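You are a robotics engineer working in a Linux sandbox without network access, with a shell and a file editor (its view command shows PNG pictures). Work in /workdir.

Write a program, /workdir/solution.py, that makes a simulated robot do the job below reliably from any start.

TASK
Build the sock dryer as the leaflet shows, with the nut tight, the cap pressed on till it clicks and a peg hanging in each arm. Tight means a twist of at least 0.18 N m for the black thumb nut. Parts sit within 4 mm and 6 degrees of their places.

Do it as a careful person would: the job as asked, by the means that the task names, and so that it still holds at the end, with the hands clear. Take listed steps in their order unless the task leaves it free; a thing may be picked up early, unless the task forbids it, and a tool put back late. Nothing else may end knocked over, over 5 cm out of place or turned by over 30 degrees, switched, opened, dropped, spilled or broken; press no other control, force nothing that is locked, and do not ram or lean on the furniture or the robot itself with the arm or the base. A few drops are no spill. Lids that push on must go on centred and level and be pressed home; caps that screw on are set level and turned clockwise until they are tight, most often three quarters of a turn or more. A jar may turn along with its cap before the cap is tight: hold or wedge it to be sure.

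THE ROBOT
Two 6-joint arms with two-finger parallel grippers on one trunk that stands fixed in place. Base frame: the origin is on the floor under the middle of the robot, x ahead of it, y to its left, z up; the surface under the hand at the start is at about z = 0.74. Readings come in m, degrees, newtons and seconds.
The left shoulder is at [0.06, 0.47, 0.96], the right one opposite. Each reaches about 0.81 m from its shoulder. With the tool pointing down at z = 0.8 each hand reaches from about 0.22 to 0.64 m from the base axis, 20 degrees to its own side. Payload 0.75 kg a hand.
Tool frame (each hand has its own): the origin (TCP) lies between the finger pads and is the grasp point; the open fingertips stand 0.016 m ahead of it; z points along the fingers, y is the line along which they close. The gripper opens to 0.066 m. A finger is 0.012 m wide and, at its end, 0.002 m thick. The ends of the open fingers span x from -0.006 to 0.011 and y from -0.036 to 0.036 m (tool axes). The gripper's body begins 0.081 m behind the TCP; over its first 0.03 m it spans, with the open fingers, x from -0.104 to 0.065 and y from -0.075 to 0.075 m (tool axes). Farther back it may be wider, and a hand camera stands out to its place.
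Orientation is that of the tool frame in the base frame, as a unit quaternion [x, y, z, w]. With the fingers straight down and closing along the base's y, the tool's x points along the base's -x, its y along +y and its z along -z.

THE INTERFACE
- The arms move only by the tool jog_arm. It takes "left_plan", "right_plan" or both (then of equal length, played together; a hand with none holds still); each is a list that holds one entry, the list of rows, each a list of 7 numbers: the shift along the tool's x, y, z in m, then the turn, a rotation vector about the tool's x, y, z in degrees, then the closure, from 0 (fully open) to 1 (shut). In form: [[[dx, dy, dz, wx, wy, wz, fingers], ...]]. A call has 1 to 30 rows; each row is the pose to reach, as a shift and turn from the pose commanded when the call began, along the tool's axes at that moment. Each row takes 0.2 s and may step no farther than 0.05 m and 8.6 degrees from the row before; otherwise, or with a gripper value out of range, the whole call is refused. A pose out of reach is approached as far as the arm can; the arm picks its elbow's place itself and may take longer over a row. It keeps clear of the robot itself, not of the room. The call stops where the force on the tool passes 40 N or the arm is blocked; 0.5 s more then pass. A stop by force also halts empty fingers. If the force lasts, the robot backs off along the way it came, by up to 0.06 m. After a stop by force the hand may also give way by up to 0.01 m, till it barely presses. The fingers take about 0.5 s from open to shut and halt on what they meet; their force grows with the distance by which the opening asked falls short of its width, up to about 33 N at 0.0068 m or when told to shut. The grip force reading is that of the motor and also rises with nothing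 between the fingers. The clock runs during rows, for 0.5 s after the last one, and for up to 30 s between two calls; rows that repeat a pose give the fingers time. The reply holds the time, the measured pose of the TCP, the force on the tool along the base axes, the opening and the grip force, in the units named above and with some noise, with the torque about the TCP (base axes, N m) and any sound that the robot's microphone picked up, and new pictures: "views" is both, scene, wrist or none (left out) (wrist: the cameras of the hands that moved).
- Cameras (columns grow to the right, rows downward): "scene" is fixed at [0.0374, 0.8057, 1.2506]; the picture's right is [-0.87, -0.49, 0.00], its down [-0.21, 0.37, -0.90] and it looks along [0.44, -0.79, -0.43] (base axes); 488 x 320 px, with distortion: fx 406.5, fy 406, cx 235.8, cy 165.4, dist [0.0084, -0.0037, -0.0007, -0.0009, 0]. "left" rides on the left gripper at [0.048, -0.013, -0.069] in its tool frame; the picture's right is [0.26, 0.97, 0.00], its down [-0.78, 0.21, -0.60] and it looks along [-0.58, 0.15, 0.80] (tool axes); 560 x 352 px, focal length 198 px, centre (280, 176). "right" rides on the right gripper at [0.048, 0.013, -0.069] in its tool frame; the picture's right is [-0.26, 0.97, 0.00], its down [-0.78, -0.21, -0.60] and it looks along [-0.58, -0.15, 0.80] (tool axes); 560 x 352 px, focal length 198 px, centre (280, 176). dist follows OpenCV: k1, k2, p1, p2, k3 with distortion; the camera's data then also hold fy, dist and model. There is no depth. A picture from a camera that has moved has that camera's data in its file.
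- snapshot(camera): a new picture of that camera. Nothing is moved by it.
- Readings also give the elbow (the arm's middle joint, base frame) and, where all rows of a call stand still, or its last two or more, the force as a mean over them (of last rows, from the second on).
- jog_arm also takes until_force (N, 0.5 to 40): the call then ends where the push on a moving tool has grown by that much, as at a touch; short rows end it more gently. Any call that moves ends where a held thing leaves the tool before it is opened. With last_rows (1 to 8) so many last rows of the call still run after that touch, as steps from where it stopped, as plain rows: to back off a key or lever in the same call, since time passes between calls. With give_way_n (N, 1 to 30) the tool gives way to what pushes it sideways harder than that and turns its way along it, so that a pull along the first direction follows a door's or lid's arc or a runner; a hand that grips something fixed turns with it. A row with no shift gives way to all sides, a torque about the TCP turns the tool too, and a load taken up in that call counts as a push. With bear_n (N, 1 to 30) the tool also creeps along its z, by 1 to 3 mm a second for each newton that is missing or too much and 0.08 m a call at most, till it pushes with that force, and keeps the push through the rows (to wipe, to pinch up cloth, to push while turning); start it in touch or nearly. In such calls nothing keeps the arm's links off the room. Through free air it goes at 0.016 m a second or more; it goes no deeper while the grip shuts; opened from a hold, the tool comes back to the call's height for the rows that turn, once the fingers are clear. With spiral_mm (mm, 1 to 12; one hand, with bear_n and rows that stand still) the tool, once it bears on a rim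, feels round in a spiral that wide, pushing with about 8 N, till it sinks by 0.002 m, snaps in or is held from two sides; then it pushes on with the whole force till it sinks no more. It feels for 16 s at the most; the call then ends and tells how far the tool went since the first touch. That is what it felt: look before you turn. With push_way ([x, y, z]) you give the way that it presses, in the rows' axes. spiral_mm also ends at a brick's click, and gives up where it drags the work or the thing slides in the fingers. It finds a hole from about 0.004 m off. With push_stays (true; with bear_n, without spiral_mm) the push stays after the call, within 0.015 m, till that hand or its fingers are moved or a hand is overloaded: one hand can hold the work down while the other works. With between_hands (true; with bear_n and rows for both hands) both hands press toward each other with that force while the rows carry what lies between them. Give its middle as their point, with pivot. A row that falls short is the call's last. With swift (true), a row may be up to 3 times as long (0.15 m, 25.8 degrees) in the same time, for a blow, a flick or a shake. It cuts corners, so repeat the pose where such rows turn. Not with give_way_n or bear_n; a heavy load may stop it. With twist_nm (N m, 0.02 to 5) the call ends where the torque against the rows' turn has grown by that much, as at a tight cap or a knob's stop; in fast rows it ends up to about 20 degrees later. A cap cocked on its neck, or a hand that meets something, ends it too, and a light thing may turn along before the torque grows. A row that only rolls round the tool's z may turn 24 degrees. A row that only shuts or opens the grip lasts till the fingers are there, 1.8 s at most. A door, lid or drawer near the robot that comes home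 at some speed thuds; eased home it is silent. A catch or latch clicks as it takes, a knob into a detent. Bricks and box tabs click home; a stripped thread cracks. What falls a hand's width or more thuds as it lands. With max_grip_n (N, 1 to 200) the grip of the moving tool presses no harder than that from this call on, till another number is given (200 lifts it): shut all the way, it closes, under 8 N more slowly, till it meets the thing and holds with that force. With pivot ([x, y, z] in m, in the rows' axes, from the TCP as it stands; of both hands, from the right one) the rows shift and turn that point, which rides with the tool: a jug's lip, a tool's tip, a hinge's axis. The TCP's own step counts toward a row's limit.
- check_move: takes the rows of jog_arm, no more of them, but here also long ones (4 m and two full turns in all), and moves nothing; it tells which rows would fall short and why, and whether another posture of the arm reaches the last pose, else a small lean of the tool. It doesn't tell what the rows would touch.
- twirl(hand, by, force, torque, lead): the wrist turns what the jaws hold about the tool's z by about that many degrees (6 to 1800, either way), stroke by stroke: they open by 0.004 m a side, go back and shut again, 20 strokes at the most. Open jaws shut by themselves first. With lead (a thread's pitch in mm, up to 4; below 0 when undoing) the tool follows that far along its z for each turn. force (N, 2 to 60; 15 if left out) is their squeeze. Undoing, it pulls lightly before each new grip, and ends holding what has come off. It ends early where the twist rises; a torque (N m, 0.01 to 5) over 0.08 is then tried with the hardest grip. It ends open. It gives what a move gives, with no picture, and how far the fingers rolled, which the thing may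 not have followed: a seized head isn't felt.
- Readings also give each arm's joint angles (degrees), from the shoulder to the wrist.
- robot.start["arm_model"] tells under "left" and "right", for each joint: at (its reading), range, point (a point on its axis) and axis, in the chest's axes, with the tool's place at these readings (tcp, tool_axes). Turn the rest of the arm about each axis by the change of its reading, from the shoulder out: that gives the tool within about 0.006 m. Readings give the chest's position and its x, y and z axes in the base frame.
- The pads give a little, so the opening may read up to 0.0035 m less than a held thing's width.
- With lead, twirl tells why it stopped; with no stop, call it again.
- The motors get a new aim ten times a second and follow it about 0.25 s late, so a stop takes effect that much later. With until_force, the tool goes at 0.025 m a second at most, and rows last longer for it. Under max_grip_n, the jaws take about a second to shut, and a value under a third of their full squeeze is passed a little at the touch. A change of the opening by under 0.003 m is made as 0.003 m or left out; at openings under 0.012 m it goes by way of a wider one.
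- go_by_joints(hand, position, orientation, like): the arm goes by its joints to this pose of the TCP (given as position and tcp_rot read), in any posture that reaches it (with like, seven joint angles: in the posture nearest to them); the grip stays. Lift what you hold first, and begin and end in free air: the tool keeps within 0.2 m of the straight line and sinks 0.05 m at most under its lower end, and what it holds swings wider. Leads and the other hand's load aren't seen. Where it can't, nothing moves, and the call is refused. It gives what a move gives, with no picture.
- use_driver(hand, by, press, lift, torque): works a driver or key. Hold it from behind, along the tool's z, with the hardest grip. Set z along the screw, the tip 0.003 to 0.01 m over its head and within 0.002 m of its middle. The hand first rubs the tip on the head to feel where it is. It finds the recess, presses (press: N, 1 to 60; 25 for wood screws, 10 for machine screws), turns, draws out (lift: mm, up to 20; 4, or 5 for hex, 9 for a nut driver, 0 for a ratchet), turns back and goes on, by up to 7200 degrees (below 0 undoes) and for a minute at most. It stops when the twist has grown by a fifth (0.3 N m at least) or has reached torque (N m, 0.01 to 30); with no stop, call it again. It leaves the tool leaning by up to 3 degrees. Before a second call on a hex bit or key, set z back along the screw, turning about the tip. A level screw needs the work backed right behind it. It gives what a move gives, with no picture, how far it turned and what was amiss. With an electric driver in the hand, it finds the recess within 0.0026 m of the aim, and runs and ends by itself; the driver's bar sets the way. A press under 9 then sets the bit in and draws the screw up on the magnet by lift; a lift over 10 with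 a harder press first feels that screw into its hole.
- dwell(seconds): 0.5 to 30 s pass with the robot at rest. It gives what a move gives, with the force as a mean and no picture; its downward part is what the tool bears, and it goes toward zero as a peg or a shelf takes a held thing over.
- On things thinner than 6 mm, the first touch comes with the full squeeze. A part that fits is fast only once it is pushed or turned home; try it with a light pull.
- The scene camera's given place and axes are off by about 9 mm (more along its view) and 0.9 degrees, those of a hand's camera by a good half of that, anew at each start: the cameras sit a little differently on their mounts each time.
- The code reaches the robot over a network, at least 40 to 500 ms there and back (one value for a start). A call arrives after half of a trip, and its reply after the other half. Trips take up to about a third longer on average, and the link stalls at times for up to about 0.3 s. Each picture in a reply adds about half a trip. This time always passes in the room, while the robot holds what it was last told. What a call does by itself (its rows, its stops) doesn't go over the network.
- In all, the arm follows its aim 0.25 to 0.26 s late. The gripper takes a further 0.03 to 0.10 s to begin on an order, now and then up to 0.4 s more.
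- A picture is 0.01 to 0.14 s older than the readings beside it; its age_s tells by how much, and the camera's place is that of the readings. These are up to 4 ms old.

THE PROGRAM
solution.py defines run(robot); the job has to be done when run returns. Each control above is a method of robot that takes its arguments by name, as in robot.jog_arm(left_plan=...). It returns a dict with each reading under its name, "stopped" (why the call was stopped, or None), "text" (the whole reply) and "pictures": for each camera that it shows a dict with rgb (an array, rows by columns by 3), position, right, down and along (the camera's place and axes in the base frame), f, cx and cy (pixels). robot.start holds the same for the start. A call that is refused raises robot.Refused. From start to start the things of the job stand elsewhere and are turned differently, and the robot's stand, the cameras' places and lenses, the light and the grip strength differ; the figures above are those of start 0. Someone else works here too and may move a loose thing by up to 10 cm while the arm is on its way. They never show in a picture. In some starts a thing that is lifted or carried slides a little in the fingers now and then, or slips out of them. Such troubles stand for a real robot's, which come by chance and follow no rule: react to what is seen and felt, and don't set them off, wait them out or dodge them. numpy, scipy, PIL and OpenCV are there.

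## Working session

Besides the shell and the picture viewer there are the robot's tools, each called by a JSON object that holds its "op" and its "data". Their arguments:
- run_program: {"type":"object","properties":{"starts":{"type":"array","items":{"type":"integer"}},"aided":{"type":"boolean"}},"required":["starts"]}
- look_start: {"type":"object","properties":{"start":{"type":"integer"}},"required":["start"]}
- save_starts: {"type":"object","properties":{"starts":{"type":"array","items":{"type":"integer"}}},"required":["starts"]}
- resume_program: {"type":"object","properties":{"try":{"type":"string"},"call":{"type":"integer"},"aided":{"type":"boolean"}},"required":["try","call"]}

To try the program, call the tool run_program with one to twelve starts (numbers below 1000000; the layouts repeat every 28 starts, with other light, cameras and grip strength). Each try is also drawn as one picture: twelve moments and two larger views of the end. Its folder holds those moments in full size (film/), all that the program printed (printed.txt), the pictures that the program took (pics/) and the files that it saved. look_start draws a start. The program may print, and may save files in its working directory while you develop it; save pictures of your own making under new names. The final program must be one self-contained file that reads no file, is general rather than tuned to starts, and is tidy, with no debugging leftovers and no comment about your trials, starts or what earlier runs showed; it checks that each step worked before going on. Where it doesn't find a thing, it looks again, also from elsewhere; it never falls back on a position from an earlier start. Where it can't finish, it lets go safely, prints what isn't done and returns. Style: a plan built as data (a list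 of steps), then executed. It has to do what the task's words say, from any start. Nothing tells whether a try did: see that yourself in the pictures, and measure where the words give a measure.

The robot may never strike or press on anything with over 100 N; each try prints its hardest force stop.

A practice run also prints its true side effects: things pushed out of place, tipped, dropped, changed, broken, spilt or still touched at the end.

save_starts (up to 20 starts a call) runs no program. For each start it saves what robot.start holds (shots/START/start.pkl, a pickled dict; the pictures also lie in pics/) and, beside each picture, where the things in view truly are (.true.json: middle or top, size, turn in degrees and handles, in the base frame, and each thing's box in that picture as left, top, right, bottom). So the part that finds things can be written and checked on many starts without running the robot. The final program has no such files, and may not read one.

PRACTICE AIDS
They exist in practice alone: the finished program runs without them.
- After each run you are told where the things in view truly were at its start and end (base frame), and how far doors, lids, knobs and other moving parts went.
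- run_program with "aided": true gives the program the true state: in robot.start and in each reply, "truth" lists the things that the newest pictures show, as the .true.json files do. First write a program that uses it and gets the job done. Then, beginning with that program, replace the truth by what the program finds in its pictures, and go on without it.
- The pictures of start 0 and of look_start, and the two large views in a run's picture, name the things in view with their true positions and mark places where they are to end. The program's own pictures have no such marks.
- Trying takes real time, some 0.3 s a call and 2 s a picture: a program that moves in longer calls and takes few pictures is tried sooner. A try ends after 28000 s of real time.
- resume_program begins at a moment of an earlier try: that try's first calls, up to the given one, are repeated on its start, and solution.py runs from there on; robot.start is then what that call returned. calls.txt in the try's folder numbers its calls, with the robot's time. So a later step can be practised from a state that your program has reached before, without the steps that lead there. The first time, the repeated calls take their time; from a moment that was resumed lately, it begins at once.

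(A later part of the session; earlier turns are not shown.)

```bash
cd /workdir; cat src/e_vision.py src/f_search.py
```

```text
# ---------------------------------------------------------------- pictures

CAMERA_PLAY = np.r_[np.full(3, 0.001), np.full(3, 0.25 * DEG)]


def hidden(points, eye, things, margin):
    """Which points the things, grown by the margin, hide from the eye."""
    solids, balls = np.concatenate([t.solids() for t in things]), np.concatenate([t.balls() for t in things])
    rays, centres = points - eye, balls[:, :3] - eye
    reach = unit(rays) @ centres.T
    i, j = np.nonzero((norm(centres) ** 2 - reach ** 2 < (balls[:, 3] + 0.003) ** 2) & (reach - balls[:, 3] < norm(rays)[:, None]))
    at_eye = (solids[..., :3] @ eye + solids[..., 3] - margin)[j]
    rise = (solids[j, :, :3] @ rays[i, :, None])[..., 0]
    crossing = -at_eye / np.where(abs(rise) < 1e-9, 1e-9, rise)
    cut = np.where(rise <= -1e-9, crossing, 0).max(1) < np.where(rise > -1e-9, crossing, 1).min(1)
    return np.bincount(i[cut], minlength=len(points)) > 0


def surround(image):
    """The median around each pixel."""
    small = np.clip(image[2::4, 2::4], 0, 255).astype(np.uint8)
    return cv2.resize(cv2.medianBlur(small, 17).astype(np.float32), image.shape[::-1])


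class Picture(Body):
    """A hand camera's picture, with its pose as best known."""

    def __init__(self, arm, data):
        self.arm, self.q, self.width = arm, arm.q, arm.width
        self.other_q, self.other_width = arm.other.q, arm.other.width
        self.f, self.centre = data['f'], np.array([data['cx'], data['cy']]) - 0.5
        self.size = np.array(data['rgb'].shape[1::-1])
        self.tones = cv2.GaussianBlur(data['rgb'].astype(np.float32), (0, 0), 0.6)
        self.maps, self.woods = {}, None
        self.reset()

    def reset(self):
        """Puts the camera and the grippers where the arms' readings say."""
        self.local = self.home = self.arm.camera(self.q)
        self.fingers = [finger.ride(self) for finger in hand_at(self.arm.tool(self.q), self.width)[1:]]
        self.other_hand = hand_at(self.arm.other.tool(self.other_q), self.other_width)

    def project(self, points, T=None):
        X = carry(inv(self.T if T is None else T), points)
        return X[..., :2] / np.maximum(X[..., 2:], 1e-3) * self.f + self.centre, X[..., 2]

    def rays(self, pixels):
        return np.c_[(pixels - self.centre) / self.f, np.ones(len(pixels))] @ self.T[:3, :3].T

    def shows(self, points, things=()):
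        """Which points lie in the picture with nothing in front of them."""
        uv, depth = self.project(points)
        seen = (depth > 0.02) & (uv > 3).all(1) & (uv < self.size - 4).all(1)
        for blinds, margin in ((self.fingers, 0.0012), (self.other_hand, 0.002), (things, -4e-4)):
            if blinds and seen.any():
                seen[seen] = ~hidden(points[seen], self.place, blinds, margin)
        return seen

    def outline(self, thing, things):
        """The thing's edge samples in view, some pixels apart (in its own frame)."""
        E, view = thing.shape.edges, carry(inv(thing.T), self.place[None]) - thing.shape.edges[:, :3]
        first, second = (view * E[:, 6:9]).sum(1) > 0, (view * E[:, 9:12]).sum(1) > 0
        E = E[np.where(E[:, 12] == ROUNDED, first != second, first | second)]
        uv, across = self.across(E, thing.T)
        cells = np.c_[uv / 3, np.arctan2(*across.T) % np.pi].astype(int) @ [4, 8192, 1]
        E = E[np.unique(cells, return_index=True)[1]]
        return E[self.shows(carry(thing.T, E[:, :3]), things)]

    def across(self, E, T):
        """Pixels of edge samples, and the direction across each edge."""
        uv = self.project(carry(T, E[:, :3]))[0]
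        way = self.project(carry(T, E[:, :3] + 1e-4 * E[:, 3:6]))[0] - uv
        return uv, unit(way[:, ::-1] * [-1, 1] + 1e-12)

    def edge_offsets(self, uv, across, width):
        """How far across each sample the nearest clear edge lies, and how clear it is."""
        steps = np.arange(-int(5 * width) - 3, int(5 * width) + 4) / 2
        line = uv[:, None] + steps[:, None] * across[:, None]
        tones = sum(cv2.remap(self.tones, (line + k * across[:, None, ::-1] * [-1, 1]).astype(np.float32), None, cv2.INTER_CUBIC,
                              borderMode=cv2.BORDER_REPLICATE) for k in (-1, 0, 1)) / 3
        slope = norm(tones[:, 2:] - tones[:, :-2])
        before, peak, after, steps = slope[:, :-2], slope[:, 1:-1], slope[:, 2:], steps[2:-2]
        strength = ((peak >= after) & (peak > before)) * 8 * peak / np.sqrt(abs(tones[:, 2:-2].mean(-1)) + 10)
        merit = np.minimum(strength, 30) * np.exp(-steps ** 2 / (2 * width ** 2))
        best = np.arange(len(uv)), merit.argmax(1)
        fine = 0.25 * (before - after)[best] / np.minimum((before - 2 * peak + after)[best], -1e-6)
        return steps[best[1]] + np.clip(fine, -0.25, 0.25), ramp(strength[best], 4, 16)

    def wood_offsets(self, uv, across, width):
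        """The same for the step from wood to anything else, which can be told from far off."""
        steps, span = np.arange(-int(3 * width) - 14, int(3 * width) + 15), min(int(width) + 2, 14)
        wood = np.cumsum(self.lookup(self.wood(), uv[:, None] + steps[:, None] * across[:, None]), 1)
        step, steps = (2 * wood[:, span:-span] - wood[:, 2 * span:] - wood[:, :-2 * span]) / (2 * span), steps[span:-span] + 0.5
        best = np.argmax(np.where(step > 0.6, step + 0.3 * np.exp(-steps ** 2 / (2 * width ** 2)), 0), 1)
        return steps[best], ramp(step[np.arange(len(uv)), best], 0.6, 0.9)

    def clear(self, things=()):
        """1 where the picture shows what lies on the table, 0 where a gripper or one of the things stands before it."""
        rays = self.rays(np.c_[tuple(grid(*[np.arange(1.5, n, 4) for n in self.size[::-1]]))][:, ::-1])
        ends = self.place + rays * np.minimum((self.place[2] - 0.79) / np.maximum(-rays[:, 2], 1e-3), 1)[:, None]
        clear = self.shows(ends, things).reshape(-1, self.size[0] // 4).astype(np.uint8)
        return cv2.resize(cv2.erode(clear, None, borderValue=0).astype(np.float32), self.size)

    def wood(self):
        """1 where wood shows, -1 where something else does, 0 behind the grippers."""
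        if self.woods is None:
            self.woods = (2 * self.colour('wood') - 1) * self.clear()
        return self.woods

    def colour(self, name):
        """How much each pixel looks like a colour."""
        if name not in self.maps:
            r, g, b = np.moveaxis(self.tones * (1 + 0.8 * (self.tones / 255) ** 5), -1, 0)
            total = r + g + b + 30
            warm, green = (r - b) / total, (2 * g - r - b) / total
            light, wood = total / (6 * surround(total / 6) + 3), ramp(surround(warm * 500 + 100), 130, 150)
            grey = ramp(warm, 0.12, 0.06) * ramp(abs(green), 0.07, 0.04)
            maps = dict(wood=ramp(warm, 0.06, 0.13), teal=ramp(green - warm, 0.06, 0.14), pink=ramp(green, -0.06, -0.12),
                        yellow=ramp(green, 0.04, 0.07) * ramp(warm, 0.03, 0.07),
                        white=grey * np.maximum(ramp(light, 1.03, 1.15), 0.8 * wood * ramp(light, 0.45, 0.65)),
                        black=ramp(warm, 0.16, 0.08) * ramp(abs(green), 0.1, 0.06) * ramp(light - 0.3 * wood, 0.9, 0.65))
            self.maps = {name: maps[name]}
        return self.maps[name]

    def lookup(self, image, uv):
        flat = np.clip(uv + 0.5, 0, self.size - 1).astype(np.int32) @ np.array([1, self.size[0]], np.int32)
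        return image.ravel()[flat]


def spread(thing, frame, millimetres, degrees):
    """How far a thing may be off along and about the axes of a frame, as shifts and turns in its own."""
    T = inv(thing.T) @ frame
    R = T[:3, :3]
    return np.block([[R, np.cross(T[:3, 3], R.T).T], [0 * R, R]]) * np.r_[np.array(millimetres) / 1000, np.array(degrees) * DEG]


def fit(pictures, things, free=None, widths=(2.5, 1.5, 1, 1), play=CAMERA_PLAY, seek=Picture.edge_offsets, blinds=()):
    """Moves the cameras (by their play, if any) and the free things (by their spreads) till the things' edges meet the pictures'.

    Gives for each thing how many of its edge samples found an edge, and how many are in view."""
    spreads = {**(free or {}), **{picture: play for picture in pictures if play is not None}}
    slots = {body: np.arange(6 * i, 6 * i + 6) for i, body in enumerate(spreads)}
    homes = inv(np.array([body.local if body.home is None else body.home for body in spreads]))
    stiffness = block_diag(*[inv(S @ S.T) if S.ndim == 2 else np.diag(S ** -2.0) for S in spreads.values()])
    outlines = [[(thing, E) for thing in things for E in [picture.outline(thing, [*things, *blinds])] if len(E)] for picture in pictures]
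    for width in widths:
        H, pull = stiffness.copy(), -stiffness @ six(homes @ np.array([body.local for body in spreads])).ravel()
        found = {thing: np.zeros(2) for thing in things}
        for picture, parts in zip(pictures, outlines):
            picture.firmness = np.zeros((6, 6))
            for thing, E in parts:
                uv, across = picture.across(E, thing.T)
                offset, clear = seek(picture, uv, across, width)
                X = carry(inv(picture.T) @ thing.T, E[:, :3])
                depth = np.maximum(X[:, 2], 0.02)
                slope = np.c_[across, -(across * X[:, :2]).sum(1) / depth] * (picture.f / depth)[:, None]
                blur = (0.5 * width) ** 2 + (2e-4 * picture.f / depth) ** 2
                real, met = E[:, 12] != ABSENT, (abs(offset) < 1.5 * np.sqrt(blur)) & (clear > 0.2)
                weight = real * clear / blur / (1 + offset ** 2 / (4 * blur)) ** 2
                found[thing] += (met == real).sum(), len(E)
                signs = {body: (body in thing.chain()) - (body is picture) for body in (picture, *thing.chain()) if body in spreads}
                if signs:
                    frames = [inv(body.T) @ picture.T for body in signs]
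                    J = np.hstack([sign * np.c_[slope @ T[:3, :3].T, np.cross(carry(T, X), slope @ T[:3, :3].T)]
                                   for sign, T in zip(signs.values(), frames)])
                    index = np.concatenate([slots[body] for body in signs])
                    H[np.ix_(index, index)] += J.T * weight @ J
                    pull[index] += J.T @ (weight * offset)
                    if list(signs) == [picture]:
                        picture.firmness += J.T * weight @ J
        for body, step in zip(spreads, np.linalg.solve(H, pull).reshape(-1, 6)):
            body.local = body.local @ pose(step)
    return found


def rate(*counts):
    """How well some things fit, from 0 to 1."""
    hits, samples = np.sum(counts, 0)
    return hits / (samples + 10)


def calibrate(pictures):
    """Lets the arms learn from pictures whose poses were fitted."""
    for picture in pictures:
        weight = picture.firmness @ inv(np.eye(6) + (0.5 * CAMERA_PLAY[:, None]) ** 2 * picture.firmness)
        picture.arm.sightings.append((picture.q, picture.T, weight))
    for arm in {picture.arm for picture in pictures}:
        arm.learn()


def over_board(x, y):
    """How far inside the board's edge a place lies."""
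    x0, x1, y0, y1 = BOARD_SPAN
    return np.minimum(np.minimum(x - x0, x1 - x), np.minimum(y - y0, y1 - y))


def best_on_wood(pictures, poses, marks, signs):
    """The pose at which most marks lie on wood (sign 1) or off it (-1)."""
    match = 0
    for picture in pictures:
        uv, depth = picture.project(marks, inv(poses) @ picture.T)
        match = match + (picture.lookup(picture.wood(), uv) * (depth > 0)) @ signs
    return poses[np.argmax(match)]


def find_board(pictures):
    """The rough pose of the board; from then on it defines the frame that the arms are calibrated in."""
    x, y = grid(np.arange(-0.225, 0.2, 0.015), np.arange(-0.51, 0.52, 0.015))
    inside = np.minimum(over_board(x, y), np.hypot(x, y) - BASE_RADIUS)
    marks, signs = np.c_[x, y, 0 * x + BOARD], np.sign(inside) * (abs(inside) < 0.06)
    x, y, yaw = grid(np.arange(0.3, 0.7, 0.02), np.arange(-0.26, 0.2, 0.02), np.arange(-16, 17, 4) * DEG)
    return best_on_wood(pictures, at(x, y) @ turn(2, yaw), marks[signs != 0], signs[signs != 0])


def align(pictures, layout, reach):
    """Learns the arms' errors afresh from where the pictures show the board; they may be some pixels (reach) off."""
    rim, fixed = [Thing('rim', layout)], [Thing('board', layout), Thing('mast', layout)]
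    rounds = [(rim, Picture.wood_offsets, width) for width in (40, 30, 20, 15, 10, 7, 5, 4, 3, 2) if width <= reach]
    for things, seek, width in rounds + [(fixed, Picture.edge_offsets, width) for width in (2, 2, 1.5, 1)]:
        for picture in pictures:
            picture.reset()
            picture.arm.sightings.clear()
            fit([picture], things, widths=[width] * 2, play=4 * width * CAMERA_PLAY, seek=seek)
        calibrate(pictures)


# ---------------------------------------------------------------- finding parts

VOXEL = 0.002
ROUND = turn(2, np.arange(0, 360, 10) * DEG)
RANDOM = np.random.default_rng(0)
DEMANDS = (0.74, 0.74, 0.74, 0.64, 0.56)
LOOSE = np.r_[np.full(3, 0.003), np.full(3, 8 * DEG)]
# How parts may lie, as turns about their own x and y, and which poses look nearly alike.
LIES = dict(arm=[(0, 0), (0, 10), (180, 0), (90, -5), (-90, -5), (90, -11), (-90, -11)], sleeve=[(0, 0), (90, 0)], disc=[(0, 0)],
            dish=[(0, 0), (0, 0), (108, 0), (146, 0), (180, 0)], hub=[(0, 0), (0, 0), (90, 0), (180, 0)],
            nut=[(0, 0), (37, 0), (180, 0)], cap=[(0, 0), (90, 0), (180, 0)], peg=[(0, 0), (81, 0), (81, 0), (180, 0)])
TWINS = dict(arm=at(z=0.0096) @ turn(0, np.array([90, 180, 270]) * DEG) @ at(z=-0.0096),
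             hub=np.r_[turn(2, np.array([15, 30, 45]) * DEG), turn(0, np.pi) @ turn(2, np.array([0, 15, 30, 45]) * DEG)],
             nut=at(z=0.0062) @ turn(0, [np.pi]), cap=turn(0, [np.pi]), peg=turn(2, [np.pi / 2]))


def ground(points):
    """The height of table, board, rails or base under points given in the board's frame."""
    x, y = points[..., 0], points[..., 1]
    rails = (abs(abs(x - 0.0421) - 0.026) < 0.004) & (abs(y - 0.29) < 0.135)
    return np.select([rails, np.hypot(x, y) < 0.04, np.hypot(x, y) < BASE_RADIUS, over_board(x, y) > 0], [0.7696, 0.7736, BASE_TOP, BOARD], TABLE)


class Volume:
    """How much each place over a stretch of the table has a colour in all the pictures that show it."""

    def __init__(self, pictures, colour, layout, low, high):
        self.layout, self.low, self.count = layout, low, ((high - low) / VOXEL).astype(int)
        total, weight = np.zeros(self.count[::-1], np.float32), np.full(self.count[::-1], 0.25, np.float32)
        x, y = np.meshgrid(*[low[k] + VOXEL * np.arange(self.count[k]) for k in (0, 1)])
        for picture in pictures:
            camera = inv(layout) @ picture.T
            K = np.array([[picture.f, 0, picture.centre[0]], [0, picture.f, picture.centre[1]], [0, 0, 1]]) @ inv(camera)[:3]
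            near = 0.04 / ((x - camera[0, 3]) ** 2 + (y - camera[1, 3]) ** 2 + (BOARD - camera[2, 3]) ** 2)
            near = (near * (K[2, 0] * x + K[2, 1] * y + K[2, 2] * BOARD + K[2, 3] > 0.03)).astype(np.float32)
            layers = np.dstack([picture.colour(colour) * picture.view, picture.view])
            for k in range(self.count[2]):
                plane = np.c_[K[:, :2] * VOXEL, K @ [*low[:2], low[2] + k * VOXEL, 1]]
                seen = cv2.warpPerspective(layers, plane, self.count[:2], flags=cv2.WARP_INVERSE_MAP | cv2.INTER_LINEAR)
                total[k] += seen[..., 0] * near
                weight[k] += seen[..., 1] * near
        total /= weight
        total *= (x < LEAFLET[0]) | (y > LEAFLET[1])
        self.values = total.T

    def cells(self, points):
        return tuple(np.moveaxis(np.clip((points - self.low) / VOXEL + 0.5, 0, self.count - 1).astype(np.int32), -1, 0))

    def erase(self, thing, fading=0.8):
        for shift in np.array(grid(*[[-0.002, 0, 0.002]] * 3)).T:
            self.values[self.cells(carry(inv(self.layout), thing.points()) + shift)] *= fading

    def guesses(self, kind, count):
        """Poses at which a part rests on the ground, lies within the colour and has none around it."""
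        shape = SHAPES[kind]
        share = 1 + 3 * abs(shape.skin[:, 5]) * (kind == 'sleeve')
        skin = RANDOM.choice(shape.skin, min(80, len(share)), replace=False, p=share / share.sum())
        core, halo = skin[:, :3] - 0.001 * skin[:, 3:], skin[:, :3] + 0.006 * skin[:, 3:]
        halo = halo[depth_in(shape.solids, halo).max(1) < -0.004]
        feet = np.r_[RANDOM.permutation(shape.corners)[:40], skin[:30, :3]]

        def gap(T):
            points = carry(T, feet)
            return (points[..., 2] - ground(points)).min(-1)

        def merit(T):
            if len(T) > 1000:
                return np.concatenate([merit(some) for some in np.array_split(T, 12)])
            lit = 0.15 + np.maximum(T[..., 2, :3] @ skin[:, 3:].T, 0)
            return np.average(self.values[self.cells(carry(T, core))], -1, lit) - 0.7 * self.values[self.cells(carry(T, halo))].mean(-1)

        coarse = self.values[::2, ::2, 4:]
        salient = np.maximum(coarse - 0.8 * uniform_filter(coarse, (23, 23, 1)), 0) ** 3
        spots = np.unravel_index(np.searchsorted(np.cumsum(salient, dtype=float), RANDOM.random(12000) * salient.sum(dtype=float)), salient.shape)
        lies = RANDOM.choice(LIES[kind], 12000) * DEG
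        T = turn(2, RANDOM.uniform(0, 2 * np.pi, 12000)) @ turn(1, lies[:, 1]) @ turn(0, lies[:, 0])
        T[:, :3, 3] = self.low + VOXEL * np.transpose(spots) * [2, 2, 1] - (T[:, :3, :3] @ RANDOM.choice(core, 12000)[..., None])[..., 0]
        T[:, 2, 3] -= gap(T)
        marks = core[:6] if kind == 'arm' else np.zeros((1, 3))
        for keep, size in zip((300, 300, 200, 200, 100, 100, 60, 60, 60, 60), np.geomspace(1, 0.25, 10)):
            T = T[distinct(T, merit(T), marks, keep, 0.006)]
            steps = RANDOM.normal(size=(len(T), 16, 6)) * LOOSE * size * (np.arange(16) > 0)[:, None]
            steps[..., 3:5] *= RANDOM.random((len(T), 16, 1)) < 0.5
            T = T[:, None] @ pose(steps)
            T = T[np.arange(len(T)), (merit(T) - 15 * np.maximum(abs(gap(T)) - 0.002, 0)).argmax(1)]
        T = T[distinct(T, merit(T), marks, count, 0.012)]
        return self.layout @ T[merit(T) > max(0.08, 0.4 * merit(T).max())]


def distinct(poses, merits, marks, count, gap):
    """The best poses that differ by a gap at the marks."""
    order = np.argsort(-merits)[:3000]
    places, kept = carry(poses[order], marks), []
    while len(order) and len(kept) < count:
        kept.append(order[0])
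        others = norm(places - places[0]).mean(1) > gap
        order, places = order[others], places[others]
    return kept


def best_views(pictures, thing, count):
    """The pictures that show a thing largest."""
    points = carry(thing.T, thing.shape.corners[::3])
    size = [(picture.lookup(picture.view, uv) * (depth > 0)).mean() / norm(picture.place - thing.place)
            for picture in pictures for uv, depth in [picture.project(points)]]
    return [pictures[i] for i in np.argsort(size)[::-1][:count] if size[i] > 1]


def likeness(thing, pictures, blinds):
    """The share of a thing's upper faces that shows in its colour."""
    skin, found = thing.skin(), []
    for picture in pictures:
        facing = (skin[:, 5] > 0.5) & ((skin[:, 3:] * unit(picture.place - skin[:, :3])).sum(1) > 0.2)
        points = skin[facing, :3][picture.shows(skin[facing, :3], [thing, *blinds])]
        found += list(picture.lookup(picture.colour(thing.shape.colour), picture.project(points)[0]))
    return np.sum(found) / (len(found) + 3)


def refine(thing, pictures, blinds, rounds=((3, 2, 1.5), (1.5, 1, 1))):
    """Fits a thing's edges to the pictures and rates how well it is seen."""
    for widths in rounds:
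        found = fit(pictures, [thing], {thing: widths[0] * LOOSE}, widths, None, blinds=blinds)
    doubt = dict(hub=0.05, dish=0.05, nut=0.04, cap=0.04).get(thing.kind, 0) * (thing.T[2, 2] < -0.5)
    thing.rating = rate(found[thing]) * ramp(likeness(thing, pictures, blinds), -0.2, 0.7) - doubt
    return thing


def best_twin(thing, pictures, blinds):
    """The best fit among the poses that look like a thing's; a small part may lie any way."""
    while thing.rating > 0.3:
        twins = list(thing.T @ TWINS.get(thing.kind, [EYE]))
        if thing.kind in ('cap', 'nut', 'sleeve') and thing.rating < 0.78:
            twins += [at(*thing.place) @ spin @ turn(0, roll * DEG) for roll, _ in LIES[thing.kind] for spin in ROUND[::3 if roll % 180 else 36]]
        best = max((refine(Thing(thing.kind, twin), pictures, blinds) for twin in twins), key=lambda twin: twin.rating)
        if best.rating < thing.rating + 0.015:
            break
        thing = best
    return thing


def pin(part, pictures, things, play, starts, enough=0.8):
    """Fits a part, with the things that ride on it, from one starting pose after another; the later ones must fit clearly better."""
    group, fits = [part] + [thing for thing in things if part in thing.chain()[1:]], []
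    for start, doubt in zip(starts, [0, *np.linspace(0.04, 0.07, len(starts))]):
        part.local = part.home = start
        doubt += 0.06 * (part.base is not None and apart(start, starts[0])[1] > 14 * DEG)
        for widths in ((4, 3, 2), (1.5, 1.5, 1)):
            found = fit(pictures, group, {part: play}, widths, None, blinds=[thing for thing in things if thing not in group])
        fits.append((rate(*found.values()) - doubt, rate(*found.values()), part.local, start))
        _, part.rating, part.local, part.home = max(fits, key=lambda fit: fit[0])
        if len(fits) >= 4 and part.rating > enough:
            break


def search(kind, pictures, volume, known, count):
    """Up to so many parts of a kind that the pictures show besides the known things."""
    found, rated, demands = [], [], list(DEMANDS)
    while len(found) < count and demands:
        demand = demands.pop(0)
        for T in [*volume.guesses(kind, 3 + 2 * (count - len(found))), *volume.layout @ RACK[:6 * (kind == 'peg' and not rated)]]:
            views = best_views(pictures, Thing(kind, T), 5)
            rated.append(best_twin(refine(Thing(kind, T), views, known + found), views, known + found))
            if rated[-1].rating < 0.5:
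                volume.erase(rated[-1], 0.98)
        rated = [thing for thing in rated if thing.rating > min(DEMANDS) and (inv(volume.layout) @ thing.T)[0, 3] > TABLE_EDGE + 0.008]
        for thing in sorted(rated, key=lambda thing: -thing.rating):
            overlap = max((depth_in(other.solids(), thing.points()).max(1) > -0.002).mean() for other in known + found if other.kind != 'board')
            if thing.rating > demand and overlap < 0.25 and len(found) < count:
                found.append(thing)
                volume.erase(thing)
                demands = list(DEMANDS)
    return found
```

```bash
cd /workdir; cat src/g_plan.py
```

```text
# ---------------------------------------------------------------- planning

EITHER_WAY = np.r_[ROUND, ROUND @ turn(0, np.pi)]
SYMMETRY = dict(dish=ROUND, sleeve=EITHER_WAY, hub=ROUND[::6], arm=ROUND[:1], disc=EITHER_WAY, nut=ROUND, cap=ROUND, peg=ROUND[::18])
HANDOVER_COST, STOPOVER_COST = 3, 20
PICK_LIFT, RELEASE_ROOM, RING_WIDTH = 0.06, 0.009, 0.0264
ALOFT = at(z=2)
JOINT_SPREAD = np.array([0.6, 0.5, 0.7, 1, 1, 1])
Pick = namedtuple('Pick', 'part arm q aim grasp width opening')


def tool_at(place, heading, tilt, roll):
    """The tool with its pads at a place, tilted from straight down towards a heading (degrees)."""
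    return place @ turn(2, heading * DEG) @ turn(1, -tilt * DEG) @ DOWN @ turn(2, roll * DEG) @ at(*-PAD)


def opening(width, room=0.016):
    return np.minimum(width + room, OPEN)


def backed(tool, distance=0.05):
    """The tool drawn back from a grasp, along its fingers and a little upwards."""
    return tool @ at(*distance * unit(np.array([0.3 * tool[2, 0], 0, -1])))


@cache
def grasps(kind):
    """The ways to hold a part: the tool's pose in the part's frame, the width held, and a cost."""
    def family(width, cost, xs, zs, headings, tilts, frame=EYE):
        x, z, heading, tilt, roll = grid(xs, zs, headings, tilts, [0, 180])
        return tool_at(at(x, 0, z) @ frame, heading, tilt, roll), np.full(len(x), width), cost(x, z, abs(tilt)) + 0 * x

    upper, every = np.arange(0, 91, 10), np.arange(0, 181, 10)
    if kind == 'arm':
        sets = [family(0.0092, lambda x, z, tilt: 12 * (x + 0.04) + tilt / 150, [-0.04, -0.02, 0, 0.015], [0.01], [0], np.arange(-165, 181, 15)),
                family(RING_WIDTH, lambda x, z, tilt: 2, [RING], [0.012], [135, 155, 180, 205, 225], np.arange(15, 76, 15)),
                *[family(0.0129, lambda x, z, tilt: 10 * (x + 0.04) + 100 * rise + tilt / 150, xs, [0.0096], [0], np.arange(-60, 61, 15),
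                         turn(0, side * DEG) @ at(z=rise)) for side in (90, -90) for xs, rise in (([-0.025, -0.005, 0.015], 0), ([RING], 0.009))]]
    elif kind == 'peg':
        sets = [family(0.022, lambda x, z, tilt: tilt / 200, [0], [0.027], np.arange(0, 180, 30), np.arange(0, 106, 15)),
                family(0.0072, lambda x, z, tilt: 0.5, [0], [0.009, 0.004], [0], np.arange(60, 136, 15))]
    else:
        width, middle, heights, headings, tilts = dict(
            dish=(0.0254, 0.008, [0.008, 0.014], [0], every), sleeve=(0.026, 0, [-0.01, 0, 0.008, 0.014], [0], upper),
            hub=(0.058, 0, [0, 0.006], [0, 15, 30, 45], every), disc=(0.0542, 0, [0.0015, 0.003, 0.0045], [0], upper),
            nut=(0.0312, 0.003, [0.003, 0.005], [0], every), cap=(0.017, -0.002, [-0.002, 0.001], [0], every))[kind]
        sets = [family(width, lambda x, z, tilt: abs(z - middle) / np.ptp(SHAPES[kind].corners[:, 2]) * 2 + tilt / 200, [0], heights, headings, tilts)]
    tools, widths, costs = map(np.concatenate, zip(*sets))
    part = Space(EYE, [Thing(kind, ALOFT).points()])
    clear = [part.hand_gap(ALOFT @ tool, width + 0.006) > 0.001 and part.hand_gap(ALOFT @ tool @ at(z=-0.015), opening(width)) > 0.002
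             for tool, width in zip(tools, widths)]
    return tools[clear], widths[clear], costs[clear]


def cheapest(bounds, price, patience=10 ** 6):
    """The cheapest choice, given what each costs at least and a function that gives a choice's cost and result."""
    best = np.inf, None
    for index in zip(*np.unravel_index(np.argsort(bounds, axis=None)[:patience], np.shape(bounds))):
        if not bounds[index] < best[0] - 0.1:
            break
        best = min(best, price(*index), key=lambda choice: choice[0])
    return best


def shortest(lengths):
    """The shortest way from the first node of a graph to the second, or None."""
    before, way = dijkstra(lengths, indices=1, return_predecessors=True)[1], [0]
    while way[-1] >= 0 and way[-1] != 1:
        way.append(before[way[-1]])
    return way if way[-1] == 1 else None


def ease(arm, tools):
    """The better posture for each tool pose, and how awkward it is; the arm's whim varies that, so that a failed choice isn't repeated."""
    q = np.nan_to_num(arm.postures(tools))
    margin = (np.minimum(q - LOW, HIGH - q) * [1, 4, 1, 1, 1, 1]).min(-1)
    cost = (2 * ramp(q[..., 2], 55 * DEG, 22 * DEG) ** 2 + 2 * ramp(abs(q[..., 4]), 28 * DEG, 8 * DEG) + ramp(margin, 25 * DEG, 5 * DEG)
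            + 0.1 * abs(q[..., 3]) + 0.03 * abs(q[..., 5]) + np.sin(4 * q + arm.whim[0]) @ arm.whim[1])
    over_table = (tools[..., 2, :3] @ PALM.corners.T).min(-1) + tools[..., 2, 3] > TABLE
    cost = np.where((margin > 5 * DEG) & (q[..., 2] > 22 * DEG) & (abs(q[..., 4]) > 8 * DEG) & over_table, cost, np.inf)
    return np.where((cost[0] <= cost[1])[..., None], q[0], q[1]), cost.min(0)


class Space:
    """Obstacles as points over the table."""

    def __init__(self, layout, points):
        self.layout, self.to_board, self.points = layout, inv(layout), np.concatenate(points).astype(np.float32)
        self.tall = self.points[self.points[:, 2] > 0.8][::3]

    def plus(self, *points):
        return Space(self.layout, [self.points, *points])

    def without(self, thing):
        return Space(self.layout, [self.points[depth_in(thing.solids(), self.points).max(1) < -0.001]])

    def hand_gap(self, tool, width, load=None):
        """How far a hand, and a part that rides on it, stay from the obstacles. The fingertips may graze the table."""
        local = carry(inv(tool).astype(np.float32), self.points)
        local = local[(abs(local - np.float32([-0.01, 0, -0.07])) < np.float32([0.14, 0.14, 0.2])).all(1)]
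        gaps = [PALM.distance(local) - 0.003, FINGER.distance(np.c_[local[:, 0], abs(local[:, 1]) - width / 2, local[:, 2]])]
        tips = FINGER.corners + [0, width / 2, -0.003]
        corners = [tips, tips * [1, -1, 1], PALM.corners * 1.03]
        if load:
            gaps.append(load.shape.distance(carry(inv(load.local), local)))
            corners.append(carry(load.local, load.shape.corners))
        corners = carry(self.to_board @ tool, np.concatenate(corners))
        return min(*gaps, (corners[:, 2] - np.where(over_board(*corners.T[:2]) > -0.004, BOARD, TABLE)).min())

    def gap(self, arm, path, width, load=None, enough=0.0):
        """The least gap of hand and forearm along a path; ends early under enough."""
        least = ROOM
        for _, fore, tool in zip(*arm.frames(np.atleast_2d(path))):
            local = carry(inv(fore), self.tall)
            local[:, 0] -= np.clip(local[:, 0], 0, FOREARM)
            least = min(least, self.hand_gap(tool, width, load), norm(local).min(initial=1) - 0.05)
            if least < enough:
                break
        return least

    def stroke(self, arm, q, tools, width):
        """What it costs to take the tool from a posture through some poses (inf: it can't be done)."""
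        line = [arm.tool(q)]
        if self.hand_gap(line[0], width) < 0.001:
            return np.inf
        for T in tools:
            line += list(blend(line[-1], T, int(apart(line[-1], T)[0] / 0.015) + 1))
        costs = ease(arm, np.array(line))[1]
        if costs.max() == np.inf or (path := arm.trace(line, q)) is None:
            return np.inf
        gap = self.gap(arm, path, width, enough=0.001)
        return costs.max() - costs[0] + 1.5 * ramp(gap, 0.007, 0.001) ** 2 if gap >= 0.001 else np.inf

    def stopovers(self, arm, q):
        """Postures by which an arm may get away from a tight one: back, away from the mast, towards the shoulder, and up."""
        tool, stops = arm.tool(q), [q]
        ways = [backed(tool, 1)[:3, 3] - tool[:3, 3]] + [unit(way * [1, 1, 0]) for way in (tool[:3, 3] - self.layout[:3, 3], arm.shoulder[:3, 3] - tool[:3, 3])]
        for way, distance in product(ways, (0.07, 0.15)):
            if (path := arm.trace(blend(tool, at(*way * distance) @ tool, 6), q)) is not None:
                stops.append(path[-1])
        return stops[1:] + [stop - [0, lift * DEG, 0, 0, 0, 0] for stop, lift in [(q, 8), *product(stops, [20])]]

    def route(self, arm, goal):
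        """Postures that lead the arm to a goal, with its load over the table and as much room round it as can be had."""
        ends = [self.gap(arm, q, arm.width, arm.held, -1) - 0.002 for q in (arm.q, goal)]
        front = min(max(0.2, self.layout[0, 3] - 0.2 if arm.held else 0), arm.place[0], arm.tool(goal)[0, 3]) - 0.01

        @cache
        def free(a, b, room):
            path = arm.between([stops[a], stops[b]], 0.015)
            tools = arm.tool(path)
            near = [ends[k] + 0.25 * np.maximum(apart(tools, arm.tool(stops[k]))[0] - 0.03, 0) for k in (0, 1)]
            needs = np.minimum(np.minimum(*near), room)
            return tools[:, 0, 3].min() > front and all(self.gap(arm, path[i], arm.width, arm.held) >= needs[i] for i in RANDOM.permutation(len(path)))

        stops, seeds = [arm.q, goal], [arm.q, goal, *arm.trail, *self.stopovers(arm, arm.q), *self.stopovers(arm, goal)]
        samples = seeds[2:] + [arm.q + (goal - arm.q) * RANDOM.random() + RANDOM.normal(size=6) * spread * JOINT_SPREAD - [0, 0.2, 0, 0, 0, 0]
                               for spread in np.linspace(0.1, 0.7, 70)]
        for room in (0.02, 0.012, 0.007):
            stops += [q for q in np.clip(samples, LOW + [0.1, 0.1, 0.4, 0.1, 0.1, 0.1], HIGH - 0.02)
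                      if arm.tool(q)[0, 3] > front and self.gap(arm, q, arm.width, arm.held) > min(room, min(ends) + 0.008)]
            lengths = norm((np.array(stops)[:, None] - stops) * [1, 1, 1, 0.4, 0.4, 0.2]) + 0.1
            while (way := shortest(lengths)):
                blocked = next((pair for pair in zip(way, way[1:]) if not free(*sorted(pair), room)), None)
                if not blocked:
                    return [stops[i] for i in way[1:]]
                lengths[blocked] = lengths[blocked[::-1]] = np.inf
            samples = RANDOM.choice(seeds, 50) + RANDOM.normal(size=(50, 6)) * 0.2 * JOINT_SPREAD
        raise Blocked(f'no free way for the {arm.side} arm')


class Reach:
    """For each grasp (rows), the best of some tool poses (columns) for an arm to come to, open at and rise from."""

    def __init__(self, space, arm, tools, extra_costs, openings, lift, can_shut=lambda k, tool: True):
        self.space, self.arm, self.tools, self.lift, self.can_shut = space, arm, tools, lift, can_shut
        self.q, costs = ease(arm, tools)
        self.costs, self.openings = costs + extra_costs, np.broadcast_to(openings, costs.shape)
        self.bounds = self.costs.min(1)
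        self.best = cache(lambda k: cheapest(self.costs[k], lambda s: self.price(k, s)))

    def price(self, k, s):
        q, tool = self.q[k, s], self.tools[k, s]
        cost = self.costs[k, s] + self.space.stroke(self.arm, q, [backed(tool)], self.openings[k, s])
        if cost == np.inf or not self.can_shut(k, tool):
            return np.inf, s
        return cost + self.space.stroke(self.arm, q, [at(z=self.lift) @ tool], self.openings[k, s]), s


def hand_points(tool, width):
    return np.concatenate([thing.points()[::2 if thing.kind == 'palm' else 1] for thing in hand_at(tool, width)])


def passing_cost(first, first_width, second, second_width):
    """How well two hands get along on one part (inf: they would touch)."""
    gap = ROOM
    for a, a_width, b, b_width in ((first, first_width, second, second_width), (second, second_width, first, first_width)):
        if gap > 0.003:
            space = Space(EYE, [hand_points(ALOFT @ a, a_width)])
            gap = min(gap, *[space.hand_gap(ALOFT @ b @ at(z=-back), width) for back, width in ((0, b_width), (0, opening(b_width)), (0.025, opening(b_width)))])
    return HANDOVER_COST + 1.5 * ramp(gap, 0.012, 0.003) + ramp(first[:3, 2] @ second[:3, 2], 0, 0.8) if gap > 0.003 else np.inf


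class Chooser:
    """Chooses the hands and grasps that bring a part to its seat, which it enters from some height (lift) above."""

    def __init__(self, space, arms, kind, seat, lift):
        self.space, self.arms, self.kind, self.lift = space, arms, kind, lift
        self.tools, self.widths, self.costs = grasps(kind)
        self.turns = SYMMETRY[kind][::max(1, len(SYMMETRY[kind]) // 12)]
        # A peg may face any way, and be let go a little above its seat.
        variants = np.concatenate([at(z=z) @ ROUND[::2] for z in (0, 0.006, 0.014, 0.02, 0.025)]) if kind == 'peg' else SYMMETRY[kind]
        self.goals, self.goal_costs = seat @ variants, 40 * variants[:, 2, 3]
        self.ends = cache(lambda arm: self.reach_goals(arm, self.tools, self.widths))

    def reach_goals(self, arm, tools, widths):
        return Reach(self.space, arm, self.goals @ tools[:, None], self.goal_costs, opening(widths[:, None], RELEASE_ROOM), self.lift)

    def reach_part(self, space, arm, part, daring):
        """A long part that lies flat may be taken askew: it turns as the fingers shut. Daring picks vary more and leave less room."""
        lies = self.kind == 'arm' or abs(part.T[2, 2]) < 0.9
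        turns, rest = np.arange(len(SYMMETRY[self.kind])), space.without(part)
        index, skew = grid(turns[::3 if lies and len(turns) > 6 else 1], [0, -15, 15, -30, 30] if lies and self.kind != 'hub' else [0])
        sway, lean, room = EYE, 0.0, 0.011 if self.kind == 'peg' else 0.016
        if daring:
            index, skew, room = RANDOM.choice(index, 400), RANDOM.uniform(-55, 55, 400) * skew.any(), RANDOM.uniform(0.007, 0.016, 400)
            sway = about(PAD, pose(RANDOM.uniform([-0.004, 0, -0.004, 0, -0.17, 0], [0.004, 0, 0.001, 0, 0.17, 0], (400, 6))))
            lean = RANDOM.uniform(-15, 15, 400) * (RANDOM.random(400) < 0.7) * (self.kind != 'arm')
        holds = SYMMETRY[self.kind][index] @ self.tools[:, None] @ sway
        tools = about((part.T @ holds @ [*PAD, 1])[..., :3], turn(2, skew * DEG)) @ part.T @ holds @ about(PAD, turn(0, lean * DEG))
        by_ring = (self.widths == RING_WIDTH)[:, None]
        holds = np.where(by_ring[..., None, None], inv(part.T) @ tools, holds)
        costs = np.where(abs(skew) > np.where(by_ring, 15, np.where(abs(tools[..., 2, 1]) < 0.5, 90, 0)), np.inf, abs(skew) / 12 + abs(lean) / 8)
        return holds, Reach(space, arm, tools, costs, opening(self.widths[:, None], room + 0.0007 * abs(skew)), PICK_LIFT,
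                            lambda k, tool: rest.hand_gap(tool, self.widths[k]) > 0.001)

    def end(self, arm, k):
        return self.ends(arm).best(k)[0] + self.costs[k]

    @cache
    def least_end(self, arm):
        return cheapest(self.ends(arm).bounds + self.costs, lambda k: (self.end(arm, k), k))[0]

    def onward(self, arm, grasp, width, passes):
        """Cost and choice of the other hand's grasp, for a part to be passed on once or twice."""
        tools = self.turns[None] @ self.tools[:, None]
        facing = HANDOVER_COST + ramp(tools[..., :3, 2] @ grasp[:3, 2], 0, 0.8)
        facing[norm(tools[..., :3, 3] - 0.02 * tools[..., :3, 2] - grasp[:3, 3] + 0.02 * grasp[:3, 2]) < 0.03] = np.inf
        if passes == 1:
            rest, bounds = lambda k, s: self.end(arm.other, k), self.ends(arm.other).bounds + self.costs
        else:
            rest = lambda k, s: self.onward(arm.other, tools[k, s], self.widths[k], 1)[0] + self.costs[k] / 2
            bounds = self.costs / 2 + HANDOVER_COST + self.least_end(arm) + 0.5

        def price(k, s):
            if passes == 1 and rest(k, s) == np.inf:
                return np.inf, None
            cost = passing_cost(grasp, width, tools[k, s], self.widths[k])
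            return cost + (rest(k, s) if cost < np.inf else 0), (tools[k, s], self.widths[k])
        return cheapest(facing + bounds[:, None], price, 12 if passes == 2 else 10 ** 6)

    def from_table(self, space, parts, daring=False):
        """The best pick among some parts, or None. As a last resort a part is picked only to be set down elsewhere."""
        starts = [(part, arm, *self.reach_part(space, arm, part, daring)) for part in parts for arm in self.arms]
        bounds = [[reach.bounds + rest for rest in (self.ends(arm).bounds + self.costs, self.costs / 2 + HANDOVER_COST + self.least_end(arm.other) + 0.5,
                                                    self.costs / 2 + 2 * HANDOVER_COST + self.least_end(arm) + 1, self.costs + STOPOVER_COST)]
                  for _, arm, _, reach in starts]

        def price(i, passes, k):
            part, arm, holds, reach = starts[i]
            cost, s = reach.best(k)
            if cost == np.inf:
                return cost, None
            if passes in (1, 2):
                cost += self.onward(arm, self.tools[k], self.widths[k], passes)[0] + self.costs[k] / 2
            else:
                cost += self.costs[k] + STOPOVER_COST if passes else self.end(arm, k)
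            return cost, Pick(part, arm, reach.q[k, s], inv(part.T) @ reach.tools[k, s], holds[k, s], self.widths[k], reach.openings[k, s])
        return cheapest(np.array(bounds), price)[1]

    def from_hand(self, arm):
        """What to do with a held part: no passes with posture and goal, or some with the next grasp and width; or None."""
        def price(passes):
            if passes:
                cost, choice = self.onward(arm, inv(arm.held.local), arm.grip, passes)
                return cost, (passes, choice)
            reach = self.reach_goals(arm, inv(arm.held.local)[None], np.array([arm.grip]))
            cost, s = reach.best(0)
            return cost, (0, (reach.q[0, s], self.goals[s]))
        return cheapest(np.arange(3) * (HANDOVER_COST + 1.0), price)[1]


def meeting(space, giver, grasp, width):
    """Postures at which one hand offers its part and the other takes it with a grasp, low over the table and with the cameras looking down."""
    count, taker = 8000, giver.other
    poses = space.layout @ at(*RANDOM.uniform([-0.19, -0.25, 0.84], [0, 0.3, 1.1], (count, 3)).T)
    poses[:, :3, :3] = Rotation.random(count, random_state=RANDOM).as_matrix()
    tools = poses @ inv(giver.held.local), poses @ grasp
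    (first, first_cost), (second, second_cost) = ease(giver, tools[0]), ease(taker, tools[1])
    costs = first_cost + second_cost + 4 * poses[:, 2, 3] + (tools[0] @ giver.mount)[:, 2, 2] / 2 + (tools[1] @ taker.mount)[:, 2, 2]

    def price(i):
        cost = costs[i]
        for arm, q, wide in ((giver, first[i], giver.grip), (taker, second[i], width)):
            if min(space.gap(arm, q, OPEN, arm.held), arm.tool(q)[0, 3] - 0.2) < 0.022:
                return np.inf, None
            cost += space.stroke(arm, q, [arm.tool(q) @ at(z=-0.06)], OPEN)
        forearms = [carry(arm.frames(q)[1], np.linspace([0, 0, 0], [FOREARM, 0, 0], 8)) for arm, q in ((giver, first[i]), (taker, second[i]))]
        return cost if norm(forearms[0][:, None] - forearms[1]).min() > 0.16 else np.inf, (first[i], second[i])
    return cheapest(costs, price)[1]


def spare_place(space, arm):
    """A posture at which the hand holds its part just over a free bit of the board, upright and in both hands' reach if it can; or None."""
    count = 8000
    x, y, heading, tilt, roll = RANDOM.uniform([-0.15, -0.38, 0, 0, 0], [0.08, 0.38, 360, 55, 360], (count, 5)).T
    tools = tool_at(space.layout @ at(x, y), heading, tilt, roll)
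    load = carry(arm.held.local, arm.held.shape.corners)
    tips = FINGER.corners + [0, opening(arm.grip) / 2, 0]
    lowest = [(tools[:, 2, :3] @ points.T).min(1) for points in (load, tips, tips * [1, -1, 1], PALM.corners)]
    tools[:, 2, 3] = BOARD + 0.005 - np.min(lowest, 0)
    q, costs = ease(arm, tools)
    costs += 100 * (lowest[0] - np.min(lowest, 0)) - 3 * (tools @ arm.held.local)[:, 2, 2]
    costs += 15 * np.maximum(norm(tools[:, :2, 3] - arm.other.shoulder[:2, 3]) - 0.55, 0)

    def price(i):
        room = norm(space.points[:, :2] - (tools[i] @ arm.held.local)[:2, 3]).min() - norm(arm.held.shape.corners).max()
        if room < 0.02:
            return np.inf, None
        return costs[i] + ramp(room, 0.06, 0.02) + space.stroke(arm, q[i], [at(z=0.05) @ tools[i]], opening(arm.grip)), q[i]
    return cheapest(costs, price)[1]


def viewpoint(space, arm, spot, blinds, distance, elevation, unlike=()):
    """A posture from which the arm's camera sees a spot well, and what the other hand holds, from another side than the given places; or None."""
    count, load = 6000, [arm.other.held] * bool(arm.other.held)
    heading, rise = RANDOM.uniform(0, 2 * np.pi, count), elevation * DEG + RANDOM.normal(size=count) * 12 * DEG
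    away = distance * RANDOM.uniform(0.95, 1.6, count) ** 2
    aim = turn(2, RANDOM.uniform(0, 2 * np.pi, count)) @ turn(1, RANDOM.uniform(-25, 25, count) * DEG) @ turn(0, RANDOM.uniform(-29, -20, count) * DEG)
    cameras = at(*spot) @ turn(2, heading) @ turn(1, -rise - np.pi / 2) @ at(z=-away) @ aim
    q, cost = ease(arm, cameras @ inv(arm.mount))
    cost = 0.5 * cost + 1.5 * away / distance + abs(rise - elevation * DEG) * 1.5 + 0.1 * abs(q - arm.q).sum(1) + 0.5 * cameras[:, 2, 2]
    for place in unlike:
        cost += 2 * (unit(cameras[:, :3, 3] - spot) @ unit(place - spot)) ** 2

    def price(i):
        if arm.tool(q[i])[0, 3] < 0.2 or space.gap(arm, q[i], OPEN) < 0.02:
            return np.inf, None
        sights = [(spot + ring(0.008, 0.002, 8), blinds + load)] + [(carry(part.T, part.shape.corners), blinds) for part in load]
        return cost[i] + 4 * sum(hidden(points, cameras[i, :3, 3], things, 0).mean() for points, things in sights), q[i]
    return cheapest(cost, price, 1500)[1]


def swings(space, arm, nut):
    """Cost and choice (headings, tilt, roll) of a clockwise swing of the hand round the nut."""
    start, span, tilt, roll = grid(np.arange(0, 360, 10), [110, 90, 70, 50, 30], np.arange(20, 91, 10), [0, 180])
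    headings = start[:, None] - span[:, None] * np.linspace(0, 1, 9)
    tools = tool_at(at(*nut), headings, tilt[:, None], roll[:, None])
    q, costs = ease(arm, tools)
    costs = costs.max(1) + 150 / span + tilt / 50

    def price(i):
        path = arm.trace(tools[i], q[i, 0])
        if path is None or space.gap(arm, path, 0.046) < 0.002:
            return np.inf, None
        return costs[i] + space.stroke(arm, q[i, 0], [backed(tools[i, 0])], 0.046), (path, headings[i], tilt[i], roll[i])
    return cheapest(costs, price)


def bracing(space, arm, stand):
    """Cost and posture for pressing the shut fingers on the rim of the stand's base."""
    side, heading, tilt, roll = grid(np.arange(0, 360, 15), np.arange(0, 360, 15), np.arange(20, 66, 5), [0, 180])
    tools = tool_at(stand @ turn(2, side * DEG) @ at(0.061, 0, BASE_TOP + 0.014), heading - side, tilt, roll)
    tools[:, :3, 3] -= 0.005 * tools[:, :3, 2]
    q, costs = ease(arm, tools)
    costs += tilt / 40
    return cheapest(costs, lambda i: (costs[i] + space.stroke(arm, q[i], [backed(tools[i])], 0.004), q[i]))
```

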